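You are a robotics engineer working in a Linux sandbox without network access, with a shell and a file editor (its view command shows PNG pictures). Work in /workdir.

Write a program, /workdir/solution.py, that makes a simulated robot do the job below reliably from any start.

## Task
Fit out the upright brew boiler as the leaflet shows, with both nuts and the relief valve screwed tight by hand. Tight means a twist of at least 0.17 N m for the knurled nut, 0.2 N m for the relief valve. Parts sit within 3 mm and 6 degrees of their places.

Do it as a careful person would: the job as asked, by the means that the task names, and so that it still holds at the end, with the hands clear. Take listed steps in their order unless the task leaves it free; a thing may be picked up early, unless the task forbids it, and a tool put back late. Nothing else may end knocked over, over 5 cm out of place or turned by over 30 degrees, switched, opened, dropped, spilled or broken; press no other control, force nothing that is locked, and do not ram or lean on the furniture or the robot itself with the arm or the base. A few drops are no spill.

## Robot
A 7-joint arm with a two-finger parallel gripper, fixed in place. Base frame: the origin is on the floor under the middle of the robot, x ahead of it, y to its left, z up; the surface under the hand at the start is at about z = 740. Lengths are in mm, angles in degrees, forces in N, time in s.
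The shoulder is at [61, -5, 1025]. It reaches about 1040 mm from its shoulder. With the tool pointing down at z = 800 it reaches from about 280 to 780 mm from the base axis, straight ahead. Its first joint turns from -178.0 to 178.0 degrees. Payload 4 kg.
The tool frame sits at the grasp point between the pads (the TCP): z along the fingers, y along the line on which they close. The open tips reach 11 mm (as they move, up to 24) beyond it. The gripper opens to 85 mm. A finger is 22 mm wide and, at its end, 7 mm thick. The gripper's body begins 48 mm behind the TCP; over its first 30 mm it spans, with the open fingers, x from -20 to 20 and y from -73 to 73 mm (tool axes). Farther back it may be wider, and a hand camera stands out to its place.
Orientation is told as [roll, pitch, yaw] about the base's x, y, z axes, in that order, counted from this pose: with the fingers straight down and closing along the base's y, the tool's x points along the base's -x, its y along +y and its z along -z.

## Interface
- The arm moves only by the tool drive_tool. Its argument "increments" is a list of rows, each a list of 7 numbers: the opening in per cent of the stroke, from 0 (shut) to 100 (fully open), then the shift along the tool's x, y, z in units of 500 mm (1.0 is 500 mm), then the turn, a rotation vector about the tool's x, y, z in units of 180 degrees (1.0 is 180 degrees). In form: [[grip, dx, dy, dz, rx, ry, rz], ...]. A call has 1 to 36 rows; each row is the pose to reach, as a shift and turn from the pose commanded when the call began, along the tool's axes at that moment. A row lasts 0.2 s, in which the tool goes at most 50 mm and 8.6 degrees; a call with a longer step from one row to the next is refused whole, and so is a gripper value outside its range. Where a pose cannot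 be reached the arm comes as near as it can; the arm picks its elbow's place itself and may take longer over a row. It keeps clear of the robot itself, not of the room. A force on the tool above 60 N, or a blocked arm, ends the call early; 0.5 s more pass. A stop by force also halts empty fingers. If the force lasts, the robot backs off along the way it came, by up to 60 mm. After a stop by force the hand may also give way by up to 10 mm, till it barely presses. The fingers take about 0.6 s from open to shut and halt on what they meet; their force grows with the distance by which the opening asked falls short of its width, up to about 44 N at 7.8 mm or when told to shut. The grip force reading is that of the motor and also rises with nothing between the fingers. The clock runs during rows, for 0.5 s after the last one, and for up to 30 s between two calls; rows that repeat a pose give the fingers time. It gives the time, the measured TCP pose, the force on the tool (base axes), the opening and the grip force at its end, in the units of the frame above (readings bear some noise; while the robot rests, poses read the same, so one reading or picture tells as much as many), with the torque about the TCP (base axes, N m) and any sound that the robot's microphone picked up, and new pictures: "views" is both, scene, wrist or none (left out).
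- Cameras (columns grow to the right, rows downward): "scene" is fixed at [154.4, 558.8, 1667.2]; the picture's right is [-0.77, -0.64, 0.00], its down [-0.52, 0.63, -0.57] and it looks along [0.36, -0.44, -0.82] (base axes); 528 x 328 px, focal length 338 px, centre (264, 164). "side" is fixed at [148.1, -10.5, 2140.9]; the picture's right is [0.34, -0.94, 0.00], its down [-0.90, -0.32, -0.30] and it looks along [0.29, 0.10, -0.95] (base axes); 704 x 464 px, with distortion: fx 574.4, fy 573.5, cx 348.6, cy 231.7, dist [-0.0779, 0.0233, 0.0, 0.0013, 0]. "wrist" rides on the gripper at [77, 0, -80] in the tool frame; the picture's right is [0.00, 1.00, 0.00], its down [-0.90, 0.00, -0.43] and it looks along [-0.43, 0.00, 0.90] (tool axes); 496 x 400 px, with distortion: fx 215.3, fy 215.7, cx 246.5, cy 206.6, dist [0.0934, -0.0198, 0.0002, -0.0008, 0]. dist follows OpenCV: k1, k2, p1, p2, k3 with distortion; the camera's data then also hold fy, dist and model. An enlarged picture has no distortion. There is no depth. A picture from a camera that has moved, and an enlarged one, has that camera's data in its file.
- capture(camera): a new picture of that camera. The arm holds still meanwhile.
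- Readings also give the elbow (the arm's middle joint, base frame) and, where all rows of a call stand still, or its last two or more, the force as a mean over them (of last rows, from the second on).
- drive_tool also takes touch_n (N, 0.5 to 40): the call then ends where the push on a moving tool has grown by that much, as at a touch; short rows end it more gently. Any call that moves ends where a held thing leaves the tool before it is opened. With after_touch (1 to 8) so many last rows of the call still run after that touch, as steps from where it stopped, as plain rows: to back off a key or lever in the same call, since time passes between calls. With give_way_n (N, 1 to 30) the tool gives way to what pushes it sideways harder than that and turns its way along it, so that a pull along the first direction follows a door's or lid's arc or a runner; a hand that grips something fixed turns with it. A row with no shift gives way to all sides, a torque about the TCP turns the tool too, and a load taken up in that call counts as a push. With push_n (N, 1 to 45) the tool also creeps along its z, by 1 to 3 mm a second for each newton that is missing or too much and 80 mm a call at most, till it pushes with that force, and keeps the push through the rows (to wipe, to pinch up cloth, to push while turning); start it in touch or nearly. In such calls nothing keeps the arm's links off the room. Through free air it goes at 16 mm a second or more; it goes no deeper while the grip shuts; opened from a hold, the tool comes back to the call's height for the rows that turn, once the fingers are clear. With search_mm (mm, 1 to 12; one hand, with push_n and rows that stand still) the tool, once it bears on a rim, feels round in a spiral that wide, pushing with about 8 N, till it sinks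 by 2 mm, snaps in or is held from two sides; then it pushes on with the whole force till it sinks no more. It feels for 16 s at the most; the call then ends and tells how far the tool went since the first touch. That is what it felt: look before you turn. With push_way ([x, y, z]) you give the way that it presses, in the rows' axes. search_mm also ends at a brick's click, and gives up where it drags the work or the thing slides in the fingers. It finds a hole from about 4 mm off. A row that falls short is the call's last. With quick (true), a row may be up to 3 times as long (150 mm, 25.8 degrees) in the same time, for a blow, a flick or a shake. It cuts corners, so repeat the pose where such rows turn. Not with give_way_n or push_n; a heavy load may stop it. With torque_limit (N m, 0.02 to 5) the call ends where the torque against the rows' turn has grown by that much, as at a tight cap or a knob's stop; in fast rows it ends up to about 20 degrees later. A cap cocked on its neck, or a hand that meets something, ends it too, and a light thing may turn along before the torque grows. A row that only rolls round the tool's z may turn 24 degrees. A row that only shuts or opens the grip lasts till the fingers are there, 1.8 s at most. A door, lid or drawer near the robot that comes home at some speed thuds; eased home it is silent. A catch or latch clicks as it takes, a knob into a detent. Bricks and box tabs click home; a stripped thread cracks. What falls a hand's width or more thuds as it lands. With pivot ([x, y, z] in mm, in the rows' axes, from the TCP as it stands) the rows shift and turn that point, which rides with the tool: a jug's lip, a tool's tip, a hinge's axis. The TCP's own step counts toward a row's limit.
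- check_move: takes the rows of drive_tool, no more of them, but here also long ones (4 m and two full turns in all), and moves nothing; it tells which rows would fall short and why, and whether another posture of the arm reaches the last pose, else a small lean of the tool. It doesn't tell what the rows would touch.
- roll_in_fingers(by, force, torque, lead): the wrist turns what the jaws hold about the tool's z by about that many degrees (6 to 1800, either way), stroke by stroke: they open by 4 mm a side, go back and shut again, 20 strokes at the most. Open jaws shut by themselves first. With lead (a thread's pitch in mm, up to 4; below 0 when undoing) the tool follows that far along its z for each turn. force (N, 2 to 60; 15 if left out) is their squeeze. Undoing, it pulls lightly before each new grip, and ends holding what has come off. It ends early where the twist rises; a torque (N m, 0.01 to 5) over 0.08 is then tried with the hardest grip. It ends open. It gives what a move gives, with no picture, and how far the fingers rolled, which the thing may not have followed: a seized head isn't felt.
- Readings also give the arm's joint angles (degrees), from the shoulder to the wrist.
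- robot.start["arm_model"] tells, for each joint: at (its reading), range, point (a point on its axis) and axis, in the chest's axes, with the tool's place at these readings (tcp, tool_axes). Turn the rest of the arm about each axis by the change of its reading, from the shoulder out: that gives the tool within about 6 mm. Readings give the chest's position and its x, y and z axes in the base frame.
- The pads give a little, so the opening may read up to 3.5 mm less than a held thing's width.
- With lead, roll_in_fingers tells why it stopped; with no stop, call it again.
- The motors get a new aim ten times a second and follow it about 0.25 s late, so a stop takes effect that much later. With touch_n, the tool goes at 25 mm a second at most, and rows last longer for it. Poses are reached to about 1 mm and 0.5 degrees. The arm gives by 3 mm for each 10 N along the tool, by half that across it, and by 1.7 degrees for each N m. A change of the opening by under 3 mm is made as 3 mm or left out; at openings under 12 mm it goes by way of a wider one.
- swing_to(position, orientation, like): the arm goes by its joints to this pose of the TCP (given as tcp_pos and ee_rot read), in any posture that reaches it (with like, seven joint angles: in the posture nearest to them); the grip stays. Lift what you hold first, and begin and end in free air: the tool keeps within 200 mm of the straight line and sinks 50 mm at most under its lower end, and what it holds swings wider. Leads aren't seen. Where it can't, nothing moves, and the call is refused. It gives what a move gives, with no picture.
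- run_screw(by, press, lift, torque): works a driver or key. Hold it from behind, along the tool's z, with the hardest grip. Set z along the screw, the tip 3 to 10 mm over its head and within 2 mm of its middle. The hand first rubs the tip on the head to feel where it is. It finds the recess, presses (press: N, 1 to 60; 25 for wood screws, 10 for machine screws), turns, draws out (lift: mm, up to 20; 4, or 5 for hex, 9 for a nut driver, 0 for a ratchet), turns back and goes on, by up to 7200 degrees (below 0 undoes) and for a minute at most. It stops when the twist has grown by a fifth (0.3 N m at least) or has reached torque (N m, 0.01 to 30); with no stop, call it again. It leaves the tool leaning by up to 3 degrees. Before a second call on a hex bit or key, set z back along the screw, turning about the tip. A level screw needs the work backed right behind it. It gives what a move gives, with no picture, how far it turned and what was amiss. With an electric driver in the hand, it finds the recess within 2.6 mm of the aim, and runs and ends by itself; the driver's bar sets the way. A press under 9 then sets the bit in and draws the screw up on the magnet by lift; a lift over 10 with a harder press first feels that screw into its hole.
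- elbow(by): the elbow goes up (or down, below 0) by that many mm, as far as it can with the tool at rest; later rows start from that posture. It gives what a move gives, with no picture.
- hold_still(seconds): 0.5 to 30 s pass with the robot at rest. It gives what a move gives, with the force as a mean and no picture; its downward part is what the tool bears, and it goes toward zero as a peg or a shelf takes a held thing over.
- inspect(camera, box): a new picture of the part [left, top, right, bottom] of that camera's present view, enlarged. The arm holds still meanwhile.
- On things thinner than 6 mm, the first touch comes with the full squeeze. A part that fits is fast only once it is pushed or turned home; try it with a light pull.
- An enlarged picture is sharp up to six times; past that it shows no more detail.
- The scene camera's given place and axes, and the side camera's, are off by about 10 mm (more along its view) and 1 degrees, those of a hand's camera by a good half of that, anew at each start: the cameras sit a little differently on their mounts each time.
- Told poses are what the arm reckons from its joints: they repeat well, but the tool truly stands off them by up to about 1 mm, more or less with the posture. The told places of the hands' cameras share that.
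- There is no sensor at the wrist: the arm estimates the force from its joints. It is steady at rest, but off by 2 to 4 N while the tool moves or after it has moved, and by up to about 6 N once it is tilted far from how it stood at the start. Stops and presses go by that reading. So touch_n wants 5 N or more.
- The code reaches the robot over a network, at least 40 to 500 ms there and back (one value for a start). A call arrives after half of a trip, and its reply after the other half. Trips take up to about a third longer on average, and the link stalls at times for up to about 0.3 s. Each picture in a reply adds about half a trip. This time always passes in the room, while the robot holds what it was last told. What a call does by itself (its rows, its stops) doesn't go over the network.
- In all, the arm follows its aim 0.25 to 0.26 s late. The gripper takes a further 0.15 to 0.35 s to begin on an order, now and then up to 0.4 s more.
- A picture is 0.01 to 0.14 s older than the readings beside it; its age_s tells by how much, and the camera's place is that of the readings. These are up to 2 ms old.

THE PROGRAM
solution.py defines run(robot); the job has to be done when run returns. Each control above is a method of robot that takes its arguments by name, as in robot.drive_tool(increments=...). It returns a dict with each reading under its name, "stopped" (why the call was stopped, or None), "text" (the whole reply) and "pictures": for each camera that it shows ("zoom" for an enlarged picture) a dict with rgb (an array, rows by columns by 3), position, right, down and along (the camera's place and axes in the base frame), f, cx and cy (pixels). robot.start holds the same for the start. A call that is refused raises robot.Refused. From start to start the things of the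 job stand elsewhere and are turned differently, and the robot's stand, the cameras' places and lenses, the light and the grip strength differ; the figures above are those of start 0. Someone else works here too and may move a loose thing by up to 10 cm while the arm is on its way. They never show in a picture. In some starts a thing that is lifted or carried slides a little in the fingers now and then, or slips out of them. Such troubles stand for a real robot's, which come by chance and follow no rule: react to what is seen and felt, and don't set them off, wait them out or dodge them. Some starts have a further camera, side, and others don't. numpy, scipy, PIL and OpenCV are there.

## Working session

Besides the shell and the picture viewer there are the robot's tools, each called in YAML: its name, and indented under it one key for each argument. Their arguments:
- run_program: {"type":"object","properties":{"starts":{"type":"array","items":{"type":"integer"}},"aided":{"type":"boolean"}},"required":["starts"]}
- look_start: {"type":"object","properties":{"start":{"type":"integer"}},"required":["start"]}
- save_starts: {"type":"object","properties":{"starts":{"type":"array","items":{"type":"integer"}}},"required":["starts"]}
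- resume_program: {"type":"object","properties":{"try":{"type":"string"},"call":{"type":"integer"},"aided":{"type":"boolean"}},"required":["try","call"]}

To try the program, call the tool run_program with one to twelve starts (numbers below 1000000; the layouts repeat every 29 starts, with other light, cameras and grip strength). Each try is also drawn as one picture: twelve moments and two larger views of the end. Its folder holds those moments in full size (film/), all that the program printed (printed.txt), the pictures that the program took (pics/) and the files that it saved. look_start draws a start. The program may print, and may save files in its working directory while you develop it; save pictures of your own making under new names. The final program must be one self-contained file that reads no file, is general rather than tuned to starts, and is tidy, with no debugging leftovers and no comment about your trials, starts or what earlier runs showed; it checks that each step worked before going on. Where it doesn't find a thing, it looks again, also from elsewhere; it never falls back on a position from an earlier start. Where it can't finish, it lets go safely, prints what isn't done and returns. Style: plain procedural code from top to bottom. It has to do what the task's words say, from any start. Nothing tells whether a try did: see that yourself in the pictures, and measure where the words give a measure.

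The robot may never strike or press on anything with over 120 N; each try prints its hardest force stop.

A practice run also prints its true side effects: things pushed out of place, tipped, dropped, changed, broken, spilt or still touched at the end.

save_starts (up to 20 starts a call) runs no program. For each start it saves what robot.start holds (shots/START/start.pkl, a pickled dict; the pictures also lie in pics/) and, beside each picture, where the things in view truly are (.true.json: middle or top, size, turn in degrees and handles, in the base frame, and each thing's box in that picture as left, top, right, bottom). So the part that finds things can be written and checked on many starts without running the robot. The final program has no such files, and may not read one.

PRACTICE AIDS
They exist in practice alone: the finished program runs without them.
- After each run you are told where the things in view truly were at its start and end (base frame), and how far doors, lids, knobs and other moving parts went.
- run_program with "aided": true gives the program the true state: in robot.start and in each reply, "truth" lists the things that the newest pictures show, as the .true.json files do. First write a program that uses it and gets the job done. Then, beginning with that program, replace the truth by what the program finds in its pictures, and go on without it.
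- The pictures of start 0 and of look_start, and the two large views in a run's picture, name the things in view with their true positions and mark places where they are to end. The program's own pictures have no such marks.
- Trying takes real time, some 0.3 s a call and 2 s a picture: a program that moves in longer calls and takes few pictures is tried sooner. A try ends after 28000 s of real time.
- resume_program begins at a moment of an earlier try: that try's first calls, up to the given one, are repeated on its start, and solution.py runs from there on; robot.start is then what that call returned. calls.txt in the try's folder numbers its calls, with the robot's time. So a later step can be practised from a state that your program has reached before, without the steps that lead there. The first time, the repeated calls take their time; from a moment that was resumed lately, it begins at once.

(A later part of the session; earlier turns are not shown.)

run_program:
  starts: [8,10,11,12,13,14,16,17]
  aided: true

```text
start 8: the program ran to its end; ended at 990 s after 336 calls; force stops 0; side effects: none; picture: runs/028_start8/film.png
truly, at the start (base frame, mm): upright brew boiler middle [534.0, 34.0, 816.0], turned -124.0 degrees; flange gasket middle [662.0, 328.0, 757.0], turned -93.0 degrees; coiled heating element middle [631.0, -179.0, 790.0], turned 27.0 degrees; thermostat probe middle [564.0, -177.0, 787.0], turned -86.0 degrees; copper washer middle [655.0, 244.0, 757.0], turned -93.0 degrees; knurled nut middle [511.0, 285.0, 750.0], turned 68.0 degrees; knurled nut middle [456.0, 238.0, 746.0], turned -151.0 degrees; relief valve middle [340.0, -173.0, 752.0], turned 2.0 degrees
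truly, at the end (base frame, mm): upright brew boiler middle [534.0, 33.0, 816.0], turned -124.0 degrees; flange gasket middle [547.0, 52.0, 867.0], turned -124.0 degrees; coiled heating element middle [546.0, 51.0, 833.0], turned 56.0 degrees; thermostat probe middle [546.0, 51.0, 869.0], turned 42.0 degrees; copper washer middle [511.0, -2.0, 869.0], turned -124.0 degrees; knurled nut middle [516.0, 71.0, 884.0], turned 121.0 degrees; knurled nut middle [576.0, 31.0, 884.0], turned 101.0 degrees; relief valve middle [511.0, -1.0, 895.0], turned -90.0 degrees; leaflet middle [819.0, -45.0, 873.0], turned -86.0 degrees; kitting board middle [522.0, -230.0, 790.0], turned -86.0 degrees; kitting board middle [616.0, 285.0, 748.0], turned -93.0 degrees
736 Trouble with the relief valve: a pose was out of reach.
990 The boiler is fitted out.

start 10: the program ran to its end; ended at 1058 s after 353 calls; force stops 0; side effects: none; picture: runs/028_start10/film.png
truly, at the start (base frame, mm): upright brew boiler middle [615.0, 193.0, 816.0], turned 84.0 degrees; flange gasket middle [663.0, 448.0, 757.0], turned -103.0 degrees; coiled heating element middle [528.0, 51.0, 762.0], turned -26.0 degrees; thermostat probe middle [624.0, -82.0, 787.0], turned -101.0 degrees; copper washer middle [641.0, 365.0, 757.0], turned -103.0 degrees; knurled nut middle [392.0, 372.0, 746.0], turned 76.0 degrees; knurled nut middle [431.0, 268.0, 746.0], turned -77.0 degrees; relief valve middle [498.0, -185.0, 760.0], turned -123.0 degrees
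truly, at the end (base frame, mm): upright brew boiler middle [615.0, 192.0, 816.0], turned 84.0 degrees; flange gasket middle [613.0, 170.0, 867.0], turned 84.0 degrees; coiled heating element middle [613.0, 169.0, 833.0], turned -96.0 degrees; thermostat probe middle [612.0, 169.0, 869.0], turned 64.0 degrees; copper washer middle [618.0, 233.0, 869.0], turned -131.0 degrees; knurled nut middle [577.0, 173.0, 884.0], turned 154.0 degrees; knurled nut middle [648.0, 166.0, 884.0], turned -139.0 degrees; relief valve middle [619.0, 232.0, 895.0], turned 138.0 degrees; leaflet middle [858.0, 245.0, 873.0], turned -96.0 degrees; kitting board middle [610.0, 414.0, 748.0], turned -103.0 degrees
1058 The boiler is fitted out.

start 11: the program ran to its end; ended at 1007 s after 328 calls; force stops 0; side effects: none; picture: runs/028_start11/film.png
truly, at the start (base frame, mm): upright brew boiler middle [734.0, 93.0, 816.0], turned 11.0 degrees; flange gasket middle [631.0, 360.0, 757.0], turned -100.0 degrees; coiled heating element middle [552.0, 37.0, 790.0], turned 44.0 degrees; thermostat probe middle [729.0, -91.0, 787.0], turned -100.0 degrees; copper washer middle [613.0, 277.0, 757.0], turned -100.0 degrees; knurled nut middle [505.0, 382.0, 754.0], turned -94.0 degrees; knurled nut middle [547.0, 236.0, 751.0], turned 135.0 degrees; relief valve middle [537.0, -107.0, 752.0], turned -38.0 degrees; kitting board middle [676.0, -133.0, 790.0], turned -100.0 degrees
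truly, at the end (base frame, mm): upright brew boiler middle [734.0, 93.0, 816.0], turned 11.0 degrees; flange gasket middle [713.0, 88.0, 867.0], turned 11.0 degrees; coiled heating element middle [712.0, 88.0, 833.0], turned 11.0 degrees; thermostat probe middle [712.0, 89.0, 869.0], turned 176.0 degrees; copper washer middle [774.0, 100.0, 869.0], turned 165.0 degrees; knurled nut middle [719.0, 53.0, 884.0], turned 110.0 degrees; knurled nut middle [705.0, 124.0, 884.0], turned -26.0 degrees; relief valve middle [774.0, 101.0, 895.0], turned 78.0 degrees; leaflet middle [992.0, 65.0, 873.0], turned -86.0 degrees; kitting board middle [676.0, -133.0, 790.0], turned -100.0 degrees; kitting board middle [580.0, 323.0, 748.0], turned -100.0 degrees
1007 The boiler is fitted out.

start 12: the program ran to its end; ended at 949 s after 318 calls; force stops 0; side effects: none; picture: runs/028_start12/film.png
truly, at the start (base frame, mm): upright brew boiler middle [531.0, 92.0, 816.0], turned -66.0 degrees; flange gasket middle [604.0, 355.0, 757.0], turned -90.0 degrees; coiled heating element middle [683.0, -85.0, 790.0], turned -12.0 degrees; thermostat probe middle [598.0, -138.0, 787.0], turned -79.0 degrees; copper washer middle [601.0, 270.0, 757.0], turned -90.0 degrees; knurled nut middle [519.0, 458.0, 746.0], turned 46.0 degrees; knurled nut middle [413.0, 251.0, 746.0], turned 120.0 degrees; relief valve middle [449.0, -61.0, 752.0], turned 90.0 degrees; kitting board middle [563.0, -196.0, 790.0], turned -79.0 degrees
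truly, at the end (base frame, mm): upright brew boiler middle [531.0, 92.0, 816.0], turned -67.0 degrees; flange gasket middle [522.0, 112.0, 867.0], turned -67.0 degrees; coiled heating element middle [523.0, 112.0, 833.0], turned -67.0 degrees; thermostat probe middle [523.0, 112.0, 869.0], turned 113.0 degrees; copper washer middle [548.0, 54.0, 869.0], turned -123.0 degrees; knurled nut middle [489.0, 97.0, 884.0], turned -29.0 degrees; knurled nut middle [555.0, 126.0, 884.0], turned 56.0 degrees; relief valve middle [547.0, 54.0, 895.0], turned -11.0 degrees; leaflet middle [865.0, -1.0, 873.0], turned -96.0 degrees; kitting board middle [563.0, -196.0, 790.0], turned -79.0 degrees; kitting board middle [560.0, 310.0, 748.0], turned -90.0 degrees
949 The boiler is fitted out.

start 13: the program ran to its end; ended at 1428 s after 528 calls; force stops 0; side effects: none; picture: runs/028_start13/film.png
truly, at the start (base frame, mm): upright brew boiler middle [616.0, -14.0, 816.0], turned 22.0 degrees; flange gasket middle [627.0, 291.0, 757.0], turned -59.0 degrees; coiled heating element middle [666.0, -372.0, 790.0], turned 152.0 degrees; thermostat probe middle [649.0, -215.0, 787.0], turned -109.0 degrees; copper washer middle [668.0, 216.0, 757.0], turned -59.0 degrees; knurled nut middle [436.0, 173.0, 746.0], turned -93.0 degrees; knurled nut middle [587.0, 143.0, 754.0], turned -5.0 degrees; relief valve middle [518.0, -243.0, 760.0], turned -10.0 degrees; kitting board middle [612.0, 230.0, 748.0], turned -59.0 degrees
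truly, at the end (base frame, mm): upright brew boiler middle [615.0, -14.0, 816.0], turned 21.0 degrees; flange gasket middle [595.0, -22.0, 867.0], turned 22.0 degrees; coiled heating element middle [594.0, -22.0, 833.0], turned 21.0 degrees; thermostat probe middle [586.0, -142.0, 747.0], turned -124.0 degrees; copper washer middle [668.0, 216.0, 757.0], turned -59.0 degrees; knurled nut middle [582.0, 11.0, 884.0], turned -62.0 degrees; knurled nut middle [608.0, -56.0, 884.0], turned 171.0 degrees; relief valve middle [518.0, -243.0, 760.0], turned -10.0 degrees; kitting board middle [590.0, -247.0, 790.0], turned -109.0 degrees; kitting board middle [612.0, 230.0, 748.0], turned -59.0 degrees; leaflet middle [909.0, -18.0, 873.0], turned -89.0 degrees
171 Trouble with the first nut: the part left the fingers.
238 Trouble with the first nut: the part left the fingers.
824 Trouble with the second nut: the second nut is not seen in its place.
950 Trouble with the thermostat probe: the part left the fingers.
1007 Trouble with the thermostat probe: the thermostat probe cannot be grasped as it lies.
1075 Trouble with the thermostat probe: the thermostat probe cannot be grasped as it lies.
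1143 Trouble with the thermostat probe: the thermostat probe cannot be grasped as it lies.
1211 Trouble with the thermostat probe: the thermostat probe cannot be grasped as it lies.
1279 Trouble with the thermostat probe: the thermostat probe cannot be grasped as it lies.
1350 Trouble with the thermostat probe: the thermostat probe cannot be grasped as it lies.
1416 Trouble with the thermostat probe: the thermostat probe cannot be grasped as it lies.
1428 Not done: thermostat probe, copper washer, relief valve.

start 14: the program ran to its end; ended at 911 s after 337 calls; force stops 0; side effects: none; picture: runs/028_start14/film.png
truly, at the start (base frame, mm): upright brew boiler middle [652.0, 90.0, 816.0], turned 128.0 degrees; flange gasket middle [624.0, 392.0, 757.0], turned -68.0 degrees; coiled heating element middle [479.0, -109.0, 790.0], turned -155.0 degrees; thermostat probe middle [634.0, -210.0, 787.0], turned -114.0 degrees; copper washer middle [653.0, 312.0, 757.0], turned -68.0 degrees; knurled nut middle [511.0, 307.0, 754.0], turned 59.0 degrees; knurled nut middle [532.0, 233.0, 752.0], turned 38.0 degrees; relief valve middle [459.0, -10.0, 752.0], turned 132.0 degrees; kitting board middle [573.0, -237.0, 790.0], turned -114.0 degrees
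truly, at the end (base frame, mm): upright brew boiler middle [652.0, 89.0, 816.0], turned 128.0 degrees; flange gasket middle [666.0, 72.0, 867.0], turned -52.0 degrees; coiled heating element middle [666.0, 72.0, 833.0], turned 128.0 degrees; thermostat probe middle [666.0, 72.0, 869.0], turned -82.0 degrees; copper washer middle [627.0, 121.0, 869.0], turned 74.0 degrees; knurled nut middle [637.0, 50.0, 884.0], turned -97.0 degrees; knurled nut middle [694.0, 94.0, 884.0], turned 101.0 degrees; relief valve middle [626.0, 121.0, 895.0], turned -178.0 degrees; leaflet middle [897.0, 112.0, 873.0], turned -91.0 degrees; kitting board middle [600.0, 333.0, 748.0], turned -68.0 degrees
911 The boiler is fitted out.

start 16: the program ran to its end; ended at 1592 s after 581 calls; force stops 0; side effects: none; picture: runs/028_start16/film.png
truly, at the start (base frame, mm): upright brew boiler middle [500.0, 52.0, 816.0], turned -51.0 degrees; flange gasket middle [612.0, 326.0, 757.0], turned -87.0 degrees; coiled heating element middle [704.0, -7.0, 790.0], turned -158.0 degrees; thermostat probe middle [610.0, -138.0, 787.0], turned -83.0 degrees; copper washer middle [613.0, 241.0, 757.0], turned -87.0 degrees; knurled nut middle [423.0, 316.0, 746.0], turned -23.0 degrees; knurled nut middle [442.0, 207.0, 746.0], turned 67.0 degrees; relief valve middle [464.0, -152.0, 758.0], turned 75.0 degrees; kitting board middle [571.0, -193.0, 790.0], turned -83.0 degrees
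truly, at the end (base frame, mm): upright brew boiler middle [500.0, 52.0, 816.0], turned -51.0 degrees; flange gasket middle [486.0, 69.0, 867.0], turned -51.0 degrees; coiled heating element middle [487.0, 69.0, 833.0], turned 129.0 degrees; thermostat probe middle [486.0, 69.0, 869.0], turned -61.0 degrees; copper washer middle [526.0, 21.0, 869.0], turned 81.0 degrees; knurled nut middle [514.0, 92.0, 884.0], turned -53.0 degrees; knurled nut middle [458.0, 47.0, 884.0], turned -74.0 degrees; relief valve middle [526.0, 20.0, 895.0], turned 126.0 degrees; kitting board middle [571.0, -193.0, 790.0], turned -83.0 degrees; kitting board middle [570.0, 279.0, 748.0], turned -87.0 degrees; leaflet middle [897.0, 54.0, 873.0], turned -91.0 degrees
178 Trouble with the first nut: the fingers did not close on the first nut.
249 Trouble with the first nut: the part left the fingers.
586 Trouble with the second nut: the second nut is upside down.
723 Trouble with the second nut: the part left the fingers.
796 Trouble with the second nut: the second nut is upside down.
1592 The boiler is fitted out.

start 17: the program ran to its end; ended at 1111 s after 361 calls; force stops 0; side effects: none; picture: runs/028_start17/film.png
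truly, at the start (base frame, mm): upright brew boiler middle [616.0, 63.0, 816.0], turned -102.0 degrees; flange gasket middle [648.0, 354.0, 757.0], turned -96.0 degrees; coiled heating element middle [418.0, -5.0, 790.0], turned 118.0 degrees; thermostat probe middle [627.0, -165.0, 787.0], turned -111.0 degrees; copper washer middle [636.0, 269.0, 757.0], turned -96.0 degrees; knurled nut middle [420.0, 244.0, 746.0], turned -101.0 degrees; knurled nut middle [373.0, 142.0, 746.0], turned -13.0 degrees; relief valve middle [368.0, -107.0, 752.0], turned -138.0 degrees; kitting board middle [600.0, 313.0, 748.0], turned -96.0 degrees
truly, at the end (base frame, mm): upright brew boiler middle [616.0, 62.0, 816.0], turned -102.0 degrees; flange gasket middle [621.0, 84.0, 867.0], turned -103.0 degrees; coiled heating element middle [621.0, 84.0, 833.0], turned 77.0 degrees; thermostat probe middle [621.0, 85.0, 869.0], turned 51.0 degrees; copper washer middle [608.0, 22.0, 869.0], turned -36.0 degrees; knurled nut middle [656.0, 76.0, 884.0], turned 162.0 degrees; knurled nut middle [586.0, 92.0, 884.0], turned -127.0 degrees; relief valve middle [607.0, 22.0, 895.0], turned 13.0 degrees; leaflet middle [826.0, 70.0, 873.0], turned -88.0 degrees; kitting board middle [567.0, -196.0, 790.0], turned -111.0 degrees; kitting board middle [600.0, 313.0, 748.0], turned -96.0 degrees
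810 Trouble with the relief valve: the fingers did not close on the relief valve.
1111 The boiler is fitted out.
```

View /workdir/runs/028_start13/film.png

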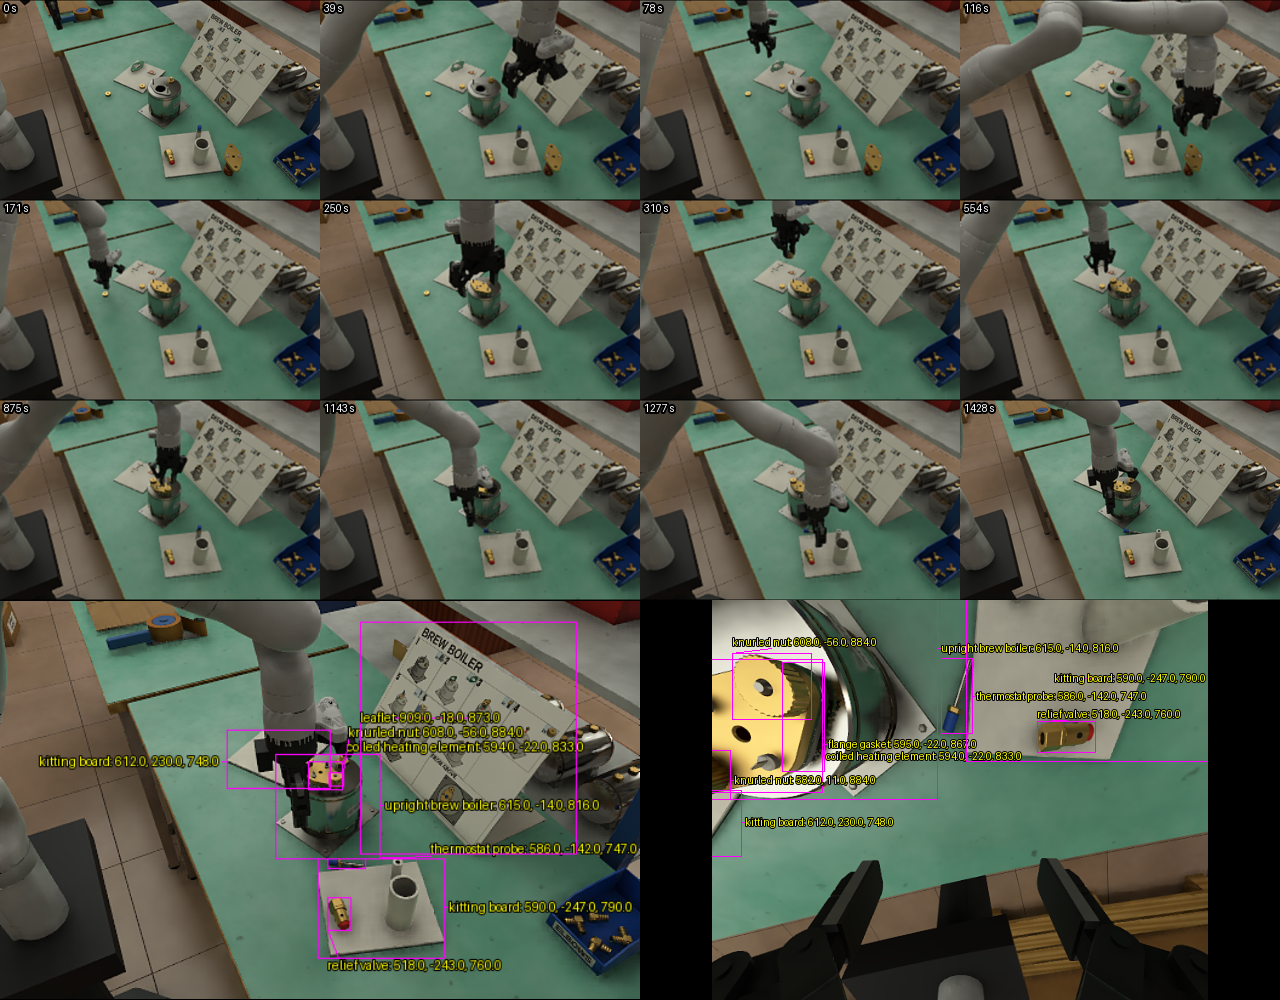

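```bash
cd /workdir && grep -nE "PRINT|plan_grasp|> check|fit .*nut|< locate.*probe" runs/028_start13/log.txt | cut -c1-220 | tail -42; cat dev/v6.py
```

```text
463: 924.1 #306   > check second nut
468: 928.1 #310     fit first nut [608.1 -55.7 883.7] yaw 22.0 tilt 2.1 moved [ 0.  -0.4  0. ] [ 0.5 -2.   0.5] support 0.64
471: 928.1 #310     < plan_grasp thermostat probe parking None slant 4 goal [ 648.8 -214.4  827.1] spare 12 flat 0 cpu 0.2
476: 933.8 #314     < locate thermostat probe [ 649.3 -215.5  785.3] yaw 3.2 tilt 0.0 sure 0.69 truth [([649.0, -215.0, 787.0], -109.0, 0)] cpu 0.4
477: 933.8 #314     < plan_grasp thermostat probe parking None slant 0 goal [ 649.3 -215.5  826.7] spare 12 flat 0 cpu 0.2
489: 950.4 #323   PRINT Trouble with the thermostat probe: the part left the fingers.
516: 987.0 #346     < locate thermostat probe [ 585.8 -141.9  746.8] yaw 173.2 tilt 89.7 sure 0.62 truth [([586.0, -142.0, 747.0], -124.0, 89)] cpu 1.0
533: 987.0 #346     < plan_grasp NONE cpu 8.3
538:1006.8 #350     < locate thermostat probe [ 585.7 -141.8  746.6] yaw 174.3 tilt 88.6 sure 0.68 truth [([586.0, -142.0, 747.0], -124.0, 89)] cpu 0.4
539:1006.8 #350     < plan_grasp NONE cpu 8.7
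540:1006.8 #350   PRINT Trouble with the thermostat probe: the thermostat probe cannot be grasped as it lies.
568:1055.8 #374     < locate thermostat probe [ 585.8 -141.8  746.9] yaw 175.5 tilt 89.5 sure 0.63 truth [([586.0, -142.0, 747.0], -124.0, 89)] cpu 1.1
585:1055.8 #374     < plan_grasp NONE cpu 8.4
590:1075.4 #378     < locate thermostat probe [ 585.6 -141.5  746.7] yaw 174.1 tilt 88.8 sure 0.65 truth [([586.0, -142.0, 747.0], -124.0, 89)] cpu 0.4
591:1075.4 #378     < plan_grasp NONE cpu 8.2
592:1075.4 #378   PRINT Trouble with the thermostat probe: the thermostat probe cannot be grasped as it lies.
620:1123.7 #402     < locate thermostat probe [ 585.9 -141.8  747. ] yaw 171.5 tilt 90.2 sure 0.62 truth [([586.0, -142.0, 747.0], -124.0, 89)] cpu 1.1
637:1123.7 #402     < plan_grasp NONE cpu 8.0
642:1142.6 #406     < locate thermostat probe [ 585.6 -141.7  746.7] yaw 174.0 tilt 89.0 sure 0.66 truth [([586.0, -142.0, 747.0], -124.0, 89)] cpu 0.4
643:1142.6 #406     < plan_grasp NONE cpu 8.1
644:1142.6 #406   PRINT Trouble with the thermostat probe: the thermostat probe cannot be grasped as it lies.
672:1191.0 #430     < locate thermostat probe [ 586.  -141.9  746.9] yaw 175.5 tilt 89.7 sure 0.63 truth [([586.0, -142.0, 747.0], -124.0, 89)] cpu 1.1
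689:1191.0 #430     < plan_grasp NONE cpu 7.9
694:1210.6 #434     < locate thermostat probe [ 585.6 -141.5  746.6] yaw 174.0 tilt 88.5 sure 0.67 truth [([586.0, -142.0, 747.0], -124.0, 89)] cpu 0.5
695:1210.6 #434     < plan_grasp NONE cpu 8.0
696:1210.6 #434   PRINT Trouble with the thermostat probe: the thermostat probe cannot be grasped as it lies.
724:1259.3 #458     < locate thermostat probe [ 585.8 -141.8  746.9] yaw 173.0 tilt 90.1 sure 0.62 truth [([586.0, -142.0, 747.0], -124.0, 89)] cpu 1.2
741:1259.3 #458     < plan_grasp NONE cpu 8.5
746:1279.1 #462     < locate thermostat probe [ 585.7 -141.6  746.7] yaw 173.7 tilt 89.0 sure 0.66 truth [([586.0, -142.0, 747.0], -124.0, 89)] cpu 0.5
747:1279.1 #462     < plan_grasp NONE cpu 8.7
748:1279.1 #462   PRINT Trouble with the thermostat probe: the thermostat probe cannot be grasped as it lies.
776:1329.4 #486     < locate thermostat probe [ 585.9 -141.9  746.8] yaw 175.7 tilt 89.1 sure 0.62 truth [([586.0, -142.0, 747.0], -124.0, 89)] cpu 1.0
793:1329.4 #486     < plan_grasp NONE cpu 8.6
798:1350.3 #490     < locate thermostat probe [ 585.6 -141.6  746.7] yaw 173.7 tilt 89.1 sure 0.66 truth [([586.0, -142.0, 747.0], -124.0, 89)] cpu 0.5
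799:1350.3 #490     < plan_grasp NONE cpu 8.5
800:1350.3 #490   PRINT Trouble with the thermostat probe: the thermostat probe cannot be grasped as it lies.
827:1397.1 #513     < locate thermostat probe [ 585.9 -141.8  747.1] yaw 172.3 tilt 90.5 sure 0.63 truth [([586.0, -142.0, 747.0], -124.0, 89)] cpu 1.0
844:1397.1 #513     < plan_grasp NONE cpu 7.7
849:1416.2 #517     < locate thermostat probe [ 585.7 -141.7  746.7] yaw 173.7 tilt 88.8 sure 0.67 truth [([586.0, -142.0, 747.0], -124.0, 89)] cpu 0.4
850:1416.2 #517     < plan_grasp NONE cpu 7.8
851:1416.2 #517   PRINT Trouble with the thermostat probe: the thermostat probe cannot be grasped as it lies.
855:1428.1 #519 PRINT Not done: thermostat probe, copper washer, relief valve.
exec(open('/workdir/dev/h.py').read())
D=run_data(sys.argv[1]); ims=[]
for i in eval(sys.argv[2]):
    p=pic(D,i); m=list(state.things.values())+p.hand[1:]
    ims.append(overlay(p,m,2)); ims.append(overlay(p,[],2))
save(ims,cols=int(sys.argv[3]) if len(sys.argv)>3 else 4,h=400)
```

```bash
cd /workdir && grep -n -B8 "not seen in its place" runs/028_start13/log.txt | cut -c1-230; echo; grep -n -B12 -A6 "PRINT Trouble" runs/028_start8/log.txt | cut -c1-260; echo;  grep -n -B22 "PRINT Trouble" runs/028_start17/log.txt | cut -c1-260; echo; grep -n -B12 "did not close" runs/028_start16/log.txt | cut -c1-260;  grep -n -A32 "did not close" runs/028_start16/log.txt | grep locate | cut -c1-260
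```

```text
386- 812.1 #253     . elbow {'by': 300} [608.5, -54.8, 936.6] [-0.2, -0.1, -95.8] [-36.4, 60.2, -79.0, 71.2, 58.4, 90.5, 52.2] F [0.3, -1.2, -1.5] None   
387- 815.6 #254     . drive n=4 g=33.0  -> [598.6, -145.5, 981.6] [0.5, 0.3, -95.8] gap 33.6 F [0.0, -2.3, -1.3] T [0.34, 0.07, 0.0] q [-45  58 -82  65  58  96  64]  
388- 817.3 #255     . elbow {'by': 300} [596.7, -141.0, 977.0] [-0.6, 0.2, -95.2] [-33.8, 42.6, -39.9, 65.7, 25.9, 80.7, 82.3] F [-0.4, -2.7, -1.3] None   
389- 820.8 #256     snap 61
390- 820.8 #257     . elbow {'by': 300} [598.9, -144.9, 981.4] [0.5, 0.2, -95.7] [-23.8, 37.6, -16.6, 66.4, 10.1, 76.8, 92.6] F [0.2, -2.1, -3.3] None   
391- 822.5 #258     . drive n=4 g=33.0  -> [608.7, -54.7, 981.9] [-0.2, -0.1, -95.7] gap 33.6 F [-0.3, -2.0, -1.0] T [0.41, -0.03, 0.11] q [-14  37 -17  67  10  77  83]  
392- 824.2 #259     snap 62
393- 824.2 #259     fit first nut [608.3 -55.2 884.6] yaw 21.8 tilt 0.4 moved [-0.3 -0.1  0.9] [-0.2  0.3  0.2] support 0.38
394: 824.2 #259   PRINT Trouble with the second nut: the second nut is not seen in its place.

348- 721.9 #237     < plan_grasp relief valve parking tilt 0 slant 31 goal [ 341.5 -192.3  768.3] spare 12 flat 0 cpu 0.2
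349- 721.9 #237     > pick relief valve
350- 721.9 #238       . drive n=1 g=35.0  -> [336.1, -235.0, 847.9] [-4.0, -32.8, 92.8] gap 35.6 F [0.9, -0.1, 2.3] T [-0.18, 0.07, 0.22] q [-47  41  16  99 -29  74 -10]  
351- 724.6 #239       . drive n=3 g=35.0  -> [342.3, -209.7, 797.6] [0.1, -31.2, 92.1] gap 35.6 F [0.9, 1.1, 3.4] T [-0.37, 0.02, 0.29] q [-42  45  15 102 -30  65 -12]  
352- 726.0 #240       . drive n=3 g=35.0  -> [341.2, -202.0, 783.6] [-0.2, -31.7, 92.2] gap 35.6 F [1.2, -1.4, 2.0] T [0.09, 0.13, 0.26] q [-42  46  15 104 -31  63 -11]  
353- 727.4 #241       . drive n=5 g=35.0 {'touch_n': 8} -> [341.7, -191.8, 768.6] [0.0, -31.2, 92.1] gap 35.6 F [1.5, -0.4, 2.0] T [-0.13, 0.17, 0.16] q [-42  48  14 106 -32  60 -10]  
354- 729.1 #242       . drive n=1 g=0.0  -> [341.7, -191.8, 768.5] [0.0, -31.1, 91.6] gap 23.1 F [1.4, -0.9, 1.3] T [-0.1, 0.16, 0.17] q [-42  47  14 106 -32  60 -10]  
355- 730.6 #243       . drive n=3 g=0.0  -> [342.0, -192.4, 804.5] [0.0, -31.1, 91.6] gap 23.1 F [-0.6, 1.3, 0.0] T [-0.32, -0.1, 0.11] q [-41  43  15 105 -30  64 -13]  
356- 732.0 #243     > park relief valve
357- 732.0 #244       snap 53
358- 732.0 #244       held moved True [ 0.7 -0.  -0.1] [-0.3 -0.1 -0.5] world [ 341.3 -173.6  788.1] yaw -57.9 tilt 91.3 truth [([341.0, -173.0, 788.0], 2.0, 92)]
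359- 732.0 #245       . drive n=36 g=0.0  -> [147.4, -12.9, 888.4] [39.3, -37.4, 86.0] gap 23.1 F [5.8, 0.7, 0.9] T [-0.02, -0.04, 0.77] q [-19  33  18 130 -12  71 -32]  ["out of reach, approached as far as the arm can: row 10 (row 10: the arm would meet the r
360: 736.0 #245   PRINT Trouble with the relief valve: a pose was out of reach.
361- 736.0 #245   > recover 
362- 736.0 #246     . drive n=9 g=0.0  -> [147.8, -12.9, 988.9] [39.2, -37.3, 85.9] gap 23.1 F [5.4, 1.2, 0.6] T [-0.16, 0.0, 0.73] q [-17  18  19 124  -8  91 -38]  
363- 738.5 #246   > survey relief valve
364- 738.5 #247     . drive n=27 g=0.0  -> [492.0, -219.1, 1066.6] [-0.2, 0.3, -84.0] gap 23.1 F [-0.9, 1.5, -0.9] T [-0.05, -0.21, 0.1] q [-35  25 -12  71   5  85 119]  
365- 744.8 #248     snap 54
366- 744.8 #249     . drive n=6 g=0.0  -> [488.8, -49.1, 1070.6] [0.1, 0.2, -77.1] gap 23.1 F [0.2, 0.9, -0.4] T [-0.06, -0.1, 0.06] q [-20  18 -18  82   5  81 104]  

349- 774.1 #241     . drive n=2 g=31.6  -> [607.4, 22.0, 920.8] [-0.3, 0.1, 137.9] gap 31.6 F [0.5, 1.3, -0.6] T [-0.3, -0.01, -0.11] q [  9  38  12  76  -8  66 -38]  
350- 775.6 #241   > check copper washer
351- 775.6 #242     . drive n=5 g=31.6  -> [525.4, -38.4, 965.9] [0.2, -0.3, 137.9] gap 31.6 F [0.2, 0.5, 0.0] T [-0.04, 0.02, -0.04] q [  4  26  13  89  -6  66 -32]  
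352- 777.6 #243     snap 51
353- 777.6 #244     . drive n=8 g=31.6  -> [660.0, 111.1, 964.7] [0.1, 0.0, 138.0] gap 31.6 F [1.2, 1.1, 0.2] T [-0.27, 0.18, -0.01] q [ 15  45  11  53  -8  82 -48]  
354- 780.9 #245     snap 52
355- 780.9 #245     fit copper washer [607.5  22.5 868.4] yaw -102.5 tilt 0.3 moved [0.1 0.3 0.2] [ 0.  -0.4 -0.2] support 0.64
356- 780.9 #245 > install relief valve
357- 780.9 #245   > take relief valve
358- 780.9 #245     < plan_grasp relief valve parking tilt 93 slant 11 goal [ 364.3 -102.9  767.5] spare 12 flat 0 cpu 6.1
359- 780.9 #246     . drive n=15 g=31.6  -> [326.0, -57.7, 880.9] [0.6, -11.3, 132.4] gap 31.6 F [-0.3, 1.0, -0.5] T [-0.06, -0.1, 0.09] q [ -7  17  14 124 -11  51 -19]  
360- 791.7 #247     snap 53
361- 791.7 #248     . drive n=4 g=31.6  -> [385.4, -124.5, 864.1] [1.1, -11.4, 132.0] gap 31.6 F [0.2, 1.4, -0.5] T [-0.33, 0.11, 0.18] q [-14  28  15 110 -12  55 -13]  
362- 794.1 #249     snap 54
363- 794.1 #249     < locate relief valve [ 368.3 -107.4  752.4] yaw 162.9 tilt 92.4 sure 0.63 truth [([368.0, -107.0, 752.0], -138.0, 93)] cpu 0.7
364- 794.1 #249     < plan_grasp relief valve parking tilt 0 slant 23 goal [361.1 -91.9 770.7] spare 7 flat 0 cpu 1.4
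365- 794.1 #249     > pick relief valve
366- 794.1 #250       . drive n=1 g=30.0  -> [385.3, -124.2, 864.3] [1.1, -11.3, 132.0] gap 31.6 F [0.3, 1.5, -0.8] T [-0.34, 0.13, 0.19] q [-14  27  15 110 -12  54 -13]  
367- 798.1 #251       . drive n=30 g=30.0  -> [359.6, -78.0, 802.2] [-16.2, -16.9, -42.9] gap 31.6 F [0.1, 0.1, -0.5] T [0.01, -0.06, 0.05] q [  0  31 -11 133  59  34  71]  
368- 805.1 #252       . drive n=3 g=30.0  -> [361.2, -84.5, 787.2] [-15.6, -16.8, -43.1] gap 31.6 F [0.7, 1.0, 0.0] T [-0.19, 0.0, 0.03] q [  0  33  -8 134  64  31  67]  
369- 806.6 #253       . drive n=5 g=30.0 {'touch_n': 8} -> [361.5, -93.2, 770.8] [-16.2, -16.9, -43.6] gap 31.6 F [0.8, 1.5, -1.1] T [-0.21, 0.12, -0.09] q [  1  36  -6 134  68  29  62]  
370- 808.6 #254       . drive n=1 g=0.0  -> [361.4, -93.1, 770.9] [-16.2, -16.9, -43.5] gap 0.0 F [0.7, 1.5, -1.1] T [-0.22, 0.09, -0.08] q [  1  36  -6 134  68  29  62]  
371: 810.1 #254   PRINT Trouble with the relief valve: the fingers did not close on the relief valve.

129- 166.5 #79     snap 27
130- 166.5 #80     . drive n=4 g=62.1  -> [423.2, 315.2, 845.0] [-0.2, 0.3, -137.3] gap 62.4 F [-0.6, 0.5, 0.0] T [-0.17, -0.24, 0.06] q [ 33  37 -11  96   9  48  -6]  
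131- 168.6 #81     snap 28
132- 168.6 #81     < locate first nut [423.  314.8 746. ] yaw 13.2 tilt 0.0 sure 0.63 truth [([423.0, 316.0, 746.0], -23.0, 0), ([442.0, 207.0, 746.0], 67.0, 0)] cpu 0.2
133- 168.6 #81     < plan_grasp first nut parking None slant 0 goal [422.9 314.9 765.8] spare 12 flat 0 cpu 0.1
134- 168.6 #81     > pick first nut
135- 168.6 #82       . drive n=1 g=36.0  -> [423.1, 315.0, 845.3] [-0.2, 0.4, -137.3] gap 36.4 F [-0.4, 0.3, 0.2] T [-0.15, -0.19, 0.04] q [ 33  37 -11  96   9  48  -6]  
136- 171.1 #83       . drive n=3 g=36.0  -> [422.4, 315.1, 792.6] [0.0, -0.3, -136.8] gap 36.4 F [-0.9, 0.7, 0.8] T [-0.16, -0.37, 0.01] q [ 34  42 -10  98  10  41  -6]  
137- 172.5 #84       . drive n=2 g=36.0  -> [423.2, 314.7, 783.1] [0.2, 0.2, -136.8] gap 36.4 F [-0.2, 0.3, 1.7] T [0.05, -0.29, 0.03] q [ 35  43 -10  99  11  39  -7]  
138- 173.7 #85       . drive n=2 g=36.0  -> [423.0, 314.8, 784.1] [0.0, -0.3, -136.3] gap 36.4 F [-0.7, -0.4, 0.0] T [0.0, -0.34, -0.03] q [ 34  43 -10  98  11  40  -6]  
139- 174.9 #86       . drive n=5 g=36.0 {'touch_n': 8} -> [422.8, 314.4, 766.2] [-0.2, 0.4, -136.8] gap 36.4 F [-1.0, 1.1, 0.8] T [-0.16, -0.23, 0.05] q [ 34  44 -10  99  11  37  -7]  
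140- 176.7 #87       . drive n=1 g=0.0  -> [423.8, 314.6, 766.1] [-0.2, 0.4, -136.8] gap 0.0 F [-0.4, -1.0, 0.8] T [-0.01, -0.21, 0.09] q [ 34  44 -10  99  11  37  -7]  
141: 178.3 #87   PRINT Trouble with the first nut: the fingers did not close on the first nut.
168- 216.3 #110     < locate thermostat probe [ 609.7 -136.2  785.7] yaw 47.2 tilt 4.0 sure 0.56 truth [([610.0, -138.0, 787.0], -83.0, 0)] cpu 0.5
169- 216.3 #110     < locate relief valve [ 463.  -152.4  758.2] yaw 13.9 tilt 76.3 sure 0.69 truth [([464.0, -152.0, 758.0], 75.0, 76)] cpu 2.5
170- 216.3 #110     < locate first nut [441.7 206.2 746. ] yaw -165.5 tilt 0.0 sure 0.83 truth [([414.0, 385.0, 746.0], -24.0, 0), ([442.0, 207.0, 746.0], 67.0, 0)] cpu 0.6
171- 216.3 #110     < locate first nut [414.1 384.8 746. ] yaw -5.1 tilt 0.0 sure 0.76 truth [([414.0, 385.0, 746.0], -24.0, 0), ([442.0, 207.0, 746.0], 67.0, 0)] cpu 0.4
172- 216.3 #110     < locate copper washer [612.2 239.9 757.1] yaw -9.0 tilt 0.0 sure 0.87 truth [([613.0, 241.0, 757.0], -87.0, 0)] cpu 0.5
```

```bash
cd /workdir && OPENBLAS_NUM_THREADS=1 python3 dev/v6.py 028_start13 "[61,62]" 2; sed -n '375,386p;395,400p' runs/028_start13/log.txt | cut -c1-220; sed -n '/738.5 #246   > survey/,$p' runs/028_start8/log.txt | grep -A12 "> park" | cut -c1-220 | head -30; grep -h "fit .*support" runs/028_*/log.txt | grep -v boiler | awk '{print $4,$5,$NF}' | sort | awk '{a[$1" "$2]=a[$1" "$2]" "$3} END{for(k in a)print k,a[k]}' | cut -c1-200 | grep -v "gasket \[" ; grep -h "fit gasket.*support" runs/028_*/log.txt | awk '{printf "%s ",$NF}'
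```

```text
 793.4 #243     . drive n=8 g=0.0  -> [608.1, -55.3, 906.7] [0.4, -0.1, -159.8] gap 24.8 F [1.9, -3.3, -0.6] T [0.21, -0.18, 0.29] q [-36  57 -68  75  52  81 -10]  
 795.9 #244     . drive n=1 g=33.0  -> [608.5, -54.7, 906.5] [0.4, -0.1, -160.0] gap 33.6 F [-0.3, -1.7, -0.9] T [0.33, 0.02, 0.1] q [-35  57 -68  74  52  81 -10]  
 797.1 #245     . drive n=1 g=33.0  -> [608.5, -54.8, 906.5] [0.4, -0.1, -160.0] gap 33.6 F [-0.3, -1.7, -0.9] T [0.31, -0.03, 0.12] q [-35  57 -68  74  52  81 -10]  
 798.2 #246     . drive n=10 g=33.0  -> [608.0, -54.8, 905.8] [-0.2, 0.2, -95.6] gap 33.6 F [-0.5, -3.4, -0.1] T [0.52, -0.13, 0.04] q [-37  63 -80  74  61  88  50]  
 801.1 #247     . drive n=1 g=0.0  -> [608.2, -55.0, 906.1] [-0.1, 0.2, -95.6] gap 24.8 F [0.2, -3.8, 1.6] T [0.51, -0.11, 0.04] q [-37  63 -80  74  61  88  50]  
 802.8 #248     . drive n=8 g=0.0  -> [608.0, -55.6, 905.7] [0.0, 0.0, -159.4] gap 24.8 F [1.1, -4.6, -1.5] T [0.22, -0.09, 0.17] q [-36  57 -69  75  52  81  -9]  
 805.2 #249     . drive n=1 g=33.0  -> [607.5, -54.7, 905.9] [-0.3, 0.4, -159.5] gap 33.6 F [-0.2, -2.4, -1.6] T [0.37, -0.06, 0.0] q [-36  57 -69  75  52  81  -9]  
 806.7 #250     . drive n=10 g=33.0  -> [608.8, -54.6, 907.1] [-0.3, -0.2, -95.8] gap 33.6 F [0.0, -0.8, -1.6] T [0.17, -0.02, 0.06] q [-37  63 -80  74  62  89  50]  
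 809.6 #251     . drive n=2 g=33.0  -> [608.4, -54.8, 907.0] [-0.3, -0.2, -95.9] gap 33.6 F [-0.4, -0.7, -1.8] T [0.17, -0.05, 0.08] q [-37  63 -80  74  61  89  50]  
 810.8 #252     . drive n=2 g=33.0  -> [608.6, -54.4, 937.1] [-0.2, -0.1, -95.8] gap 33.6 F [-0.2, -1.0, -1.4] T [0.18, -0.05, -0.04] q [-36  61 -80  71  59  91  52]  
 812.1 #252   > check second nut
 812.1 #253     . elbow {'by': 300} [608.5, -54.8, 936.6] [-0.2, -0.1, -95.8] [-36.4, 60.2, -79.0, 71.2, 58.4, 90.5, 52.2] F [0.3, -1.2, -1.5] None   
 824.2 #259   > recover 
 824.2 #260     . drive n=1 g=43.6  -> [608.6, -55.1, 981.9] [-0.2, -0.1, -95.7] gap 43.6 F [-0.3, -2.0, -0.9] T [0.43, -0.02, 0.12] q [-15  37 -17  67  10  77  83]  
 826.2 #261     . drive n=6 g=43.6  -> [608.3, -54.3, 1043.0] [-0.1, -0.1, -95.7] gap 43.6 F [0.6, -0.5, -0.5] T [0.03, 0.14, 0.0] q [-14  36 -17  59  10  87  84]  
 828.3 #261   > survey second nut
 828.3 #262     . drive n=1 g=85.0  -> [608.5, -54.4, 1042.6] [-0.2, -0.1, -95.7] gap 85.2 F [0.7, -0.6, -0.5] T [0.08, 0.16, 0.0] q [-14  36 -17  59  10  87  84]  
 830.5 #263     . drive n=7 g=85.0  -> [488.8, -220.4, 1069.7] [0.1, 0.0, -84.2] gap 85.2 F [-0.2, -2.4, -0.2] T [0.44, -0.02, -0.01] q [-39  25 -19  71   8  85 117]  
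 771.0 #266     > park relief valve
 771.0 #267       snap 64
 771.0 #267       held moved True [ 0.2 -0.  -0.3] [0.  0.  0.3] world [ 598.5 -272.  1046.4] yaw -54.2 tilt 60.6 truth [([598.0, -271.0, 1046.0], 6.0, 62)]
 771.0 #268       . drive n=36 g=0.0  -> [410.1, 174.9, 919.2] [55.1, 44.1, 167.6] gap 22.9 F [1.9, -1.7, -2.3] T [0.14, 0.05, -0.23] q [  52   52  -10   88   45  100 -116]  
 782.4 #269       . drive n=11 g=0.0  -> [471.1, 471.5, 803.3] [-0.4, 60.1, 137.2] gap 22.9 F [0.6, -2.0, -1.3] T [0.31, 0.09, 0.08] q [  70   78   -5   41   57   96 -128]  
 785.3 #270       snap 65
 785.3 #270       held moved True [ 0.1 -0.1 -0. ] [0.  0.1 0.1] world [483.4 460.2 785.2] yaw -12.6 tilt 0.1 truth [([483.0, 460.0, 785.0], 48.0, 1)]
 785.3 #271       . drive n=2 g=0.0  -> [471.5, 471.2, 790.9] [-0.3, 60.1, 137.2] gap 22.9 F [0.4, -1.0, -3.1] T [0.0, -0.13, -0.07] q [  70   80   -5   40   57   95 -129]  
 787.4 #272       . drive n=11 g=0.0 {'touch_n': 6} -> [471.8, 471.3, 783.3] [-0.4, 60.5, 137.0] gap 22.9 F [-0.5, -0.7, -1.0] T [0.05, -0.1, 0.06] q [  70   81   -4   39   57   95 -129] stopped in row 8: the force on th
 789.7 #273       . drive n=1 g=31.1  -> [471.8, 471.3, 783.3] [-0.4, 60.5, 137.0] gap 32.0 F [-0.6, -0.6, -1.7] T [0.04, -0.11, 0.05] q [  70   81   -4   39   57   95 -129]  
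 791.0 #274       . drive n=1 g=47.1  -> [471.8, 471.3, 783.4] [-0.4, 60.5, 137.0] gap 46.8 F [-0.5, -0.6, -1.6] T [0.04, -0.1, 0.05] q [  70   81   -4   39   57   95 -129]  
 792.2 #275       . drive n=4 g=47.1  -> [442.5, 497.9, 805.5] [-0.4, 60.5, 137.0] gap 46.8 F [-0.6, -1.1, -1.2] T [-0.01, -0.28, 0.05] q [  74   82   -4   32   56  101 -125]  
 793.7 #275     < plan_grasp relief valve parking None slant 0 goal [484.1 459.9 789.4] spare 12 flat 0 cpu 0.1
first nut  0.38 0.56 0.57 0.59 0.64 0.64 0.66 0.66 0.66 0.67 0.67 0.67 0.68 0.69 0.70 0.70 0.71
heating element  0.81 0.83 0.86 0.86 0.86 0.87 0.88 0.89 0.90 0.90 0.91 0.91 0.92 0.93 0.94 0.95
copper washer  0.64 0.75 0.77 0.77 0.78 0.81 0.84
thermostat probe  0.76 0.84 0.85 0.86 0.87 0.88 0.93
relief valve  0.68 0.69 0.71 0.73 0.74 0.75 0.76
0.89 0.90 0.85 0.86 0.83 0.80 0.86 0.88 
```

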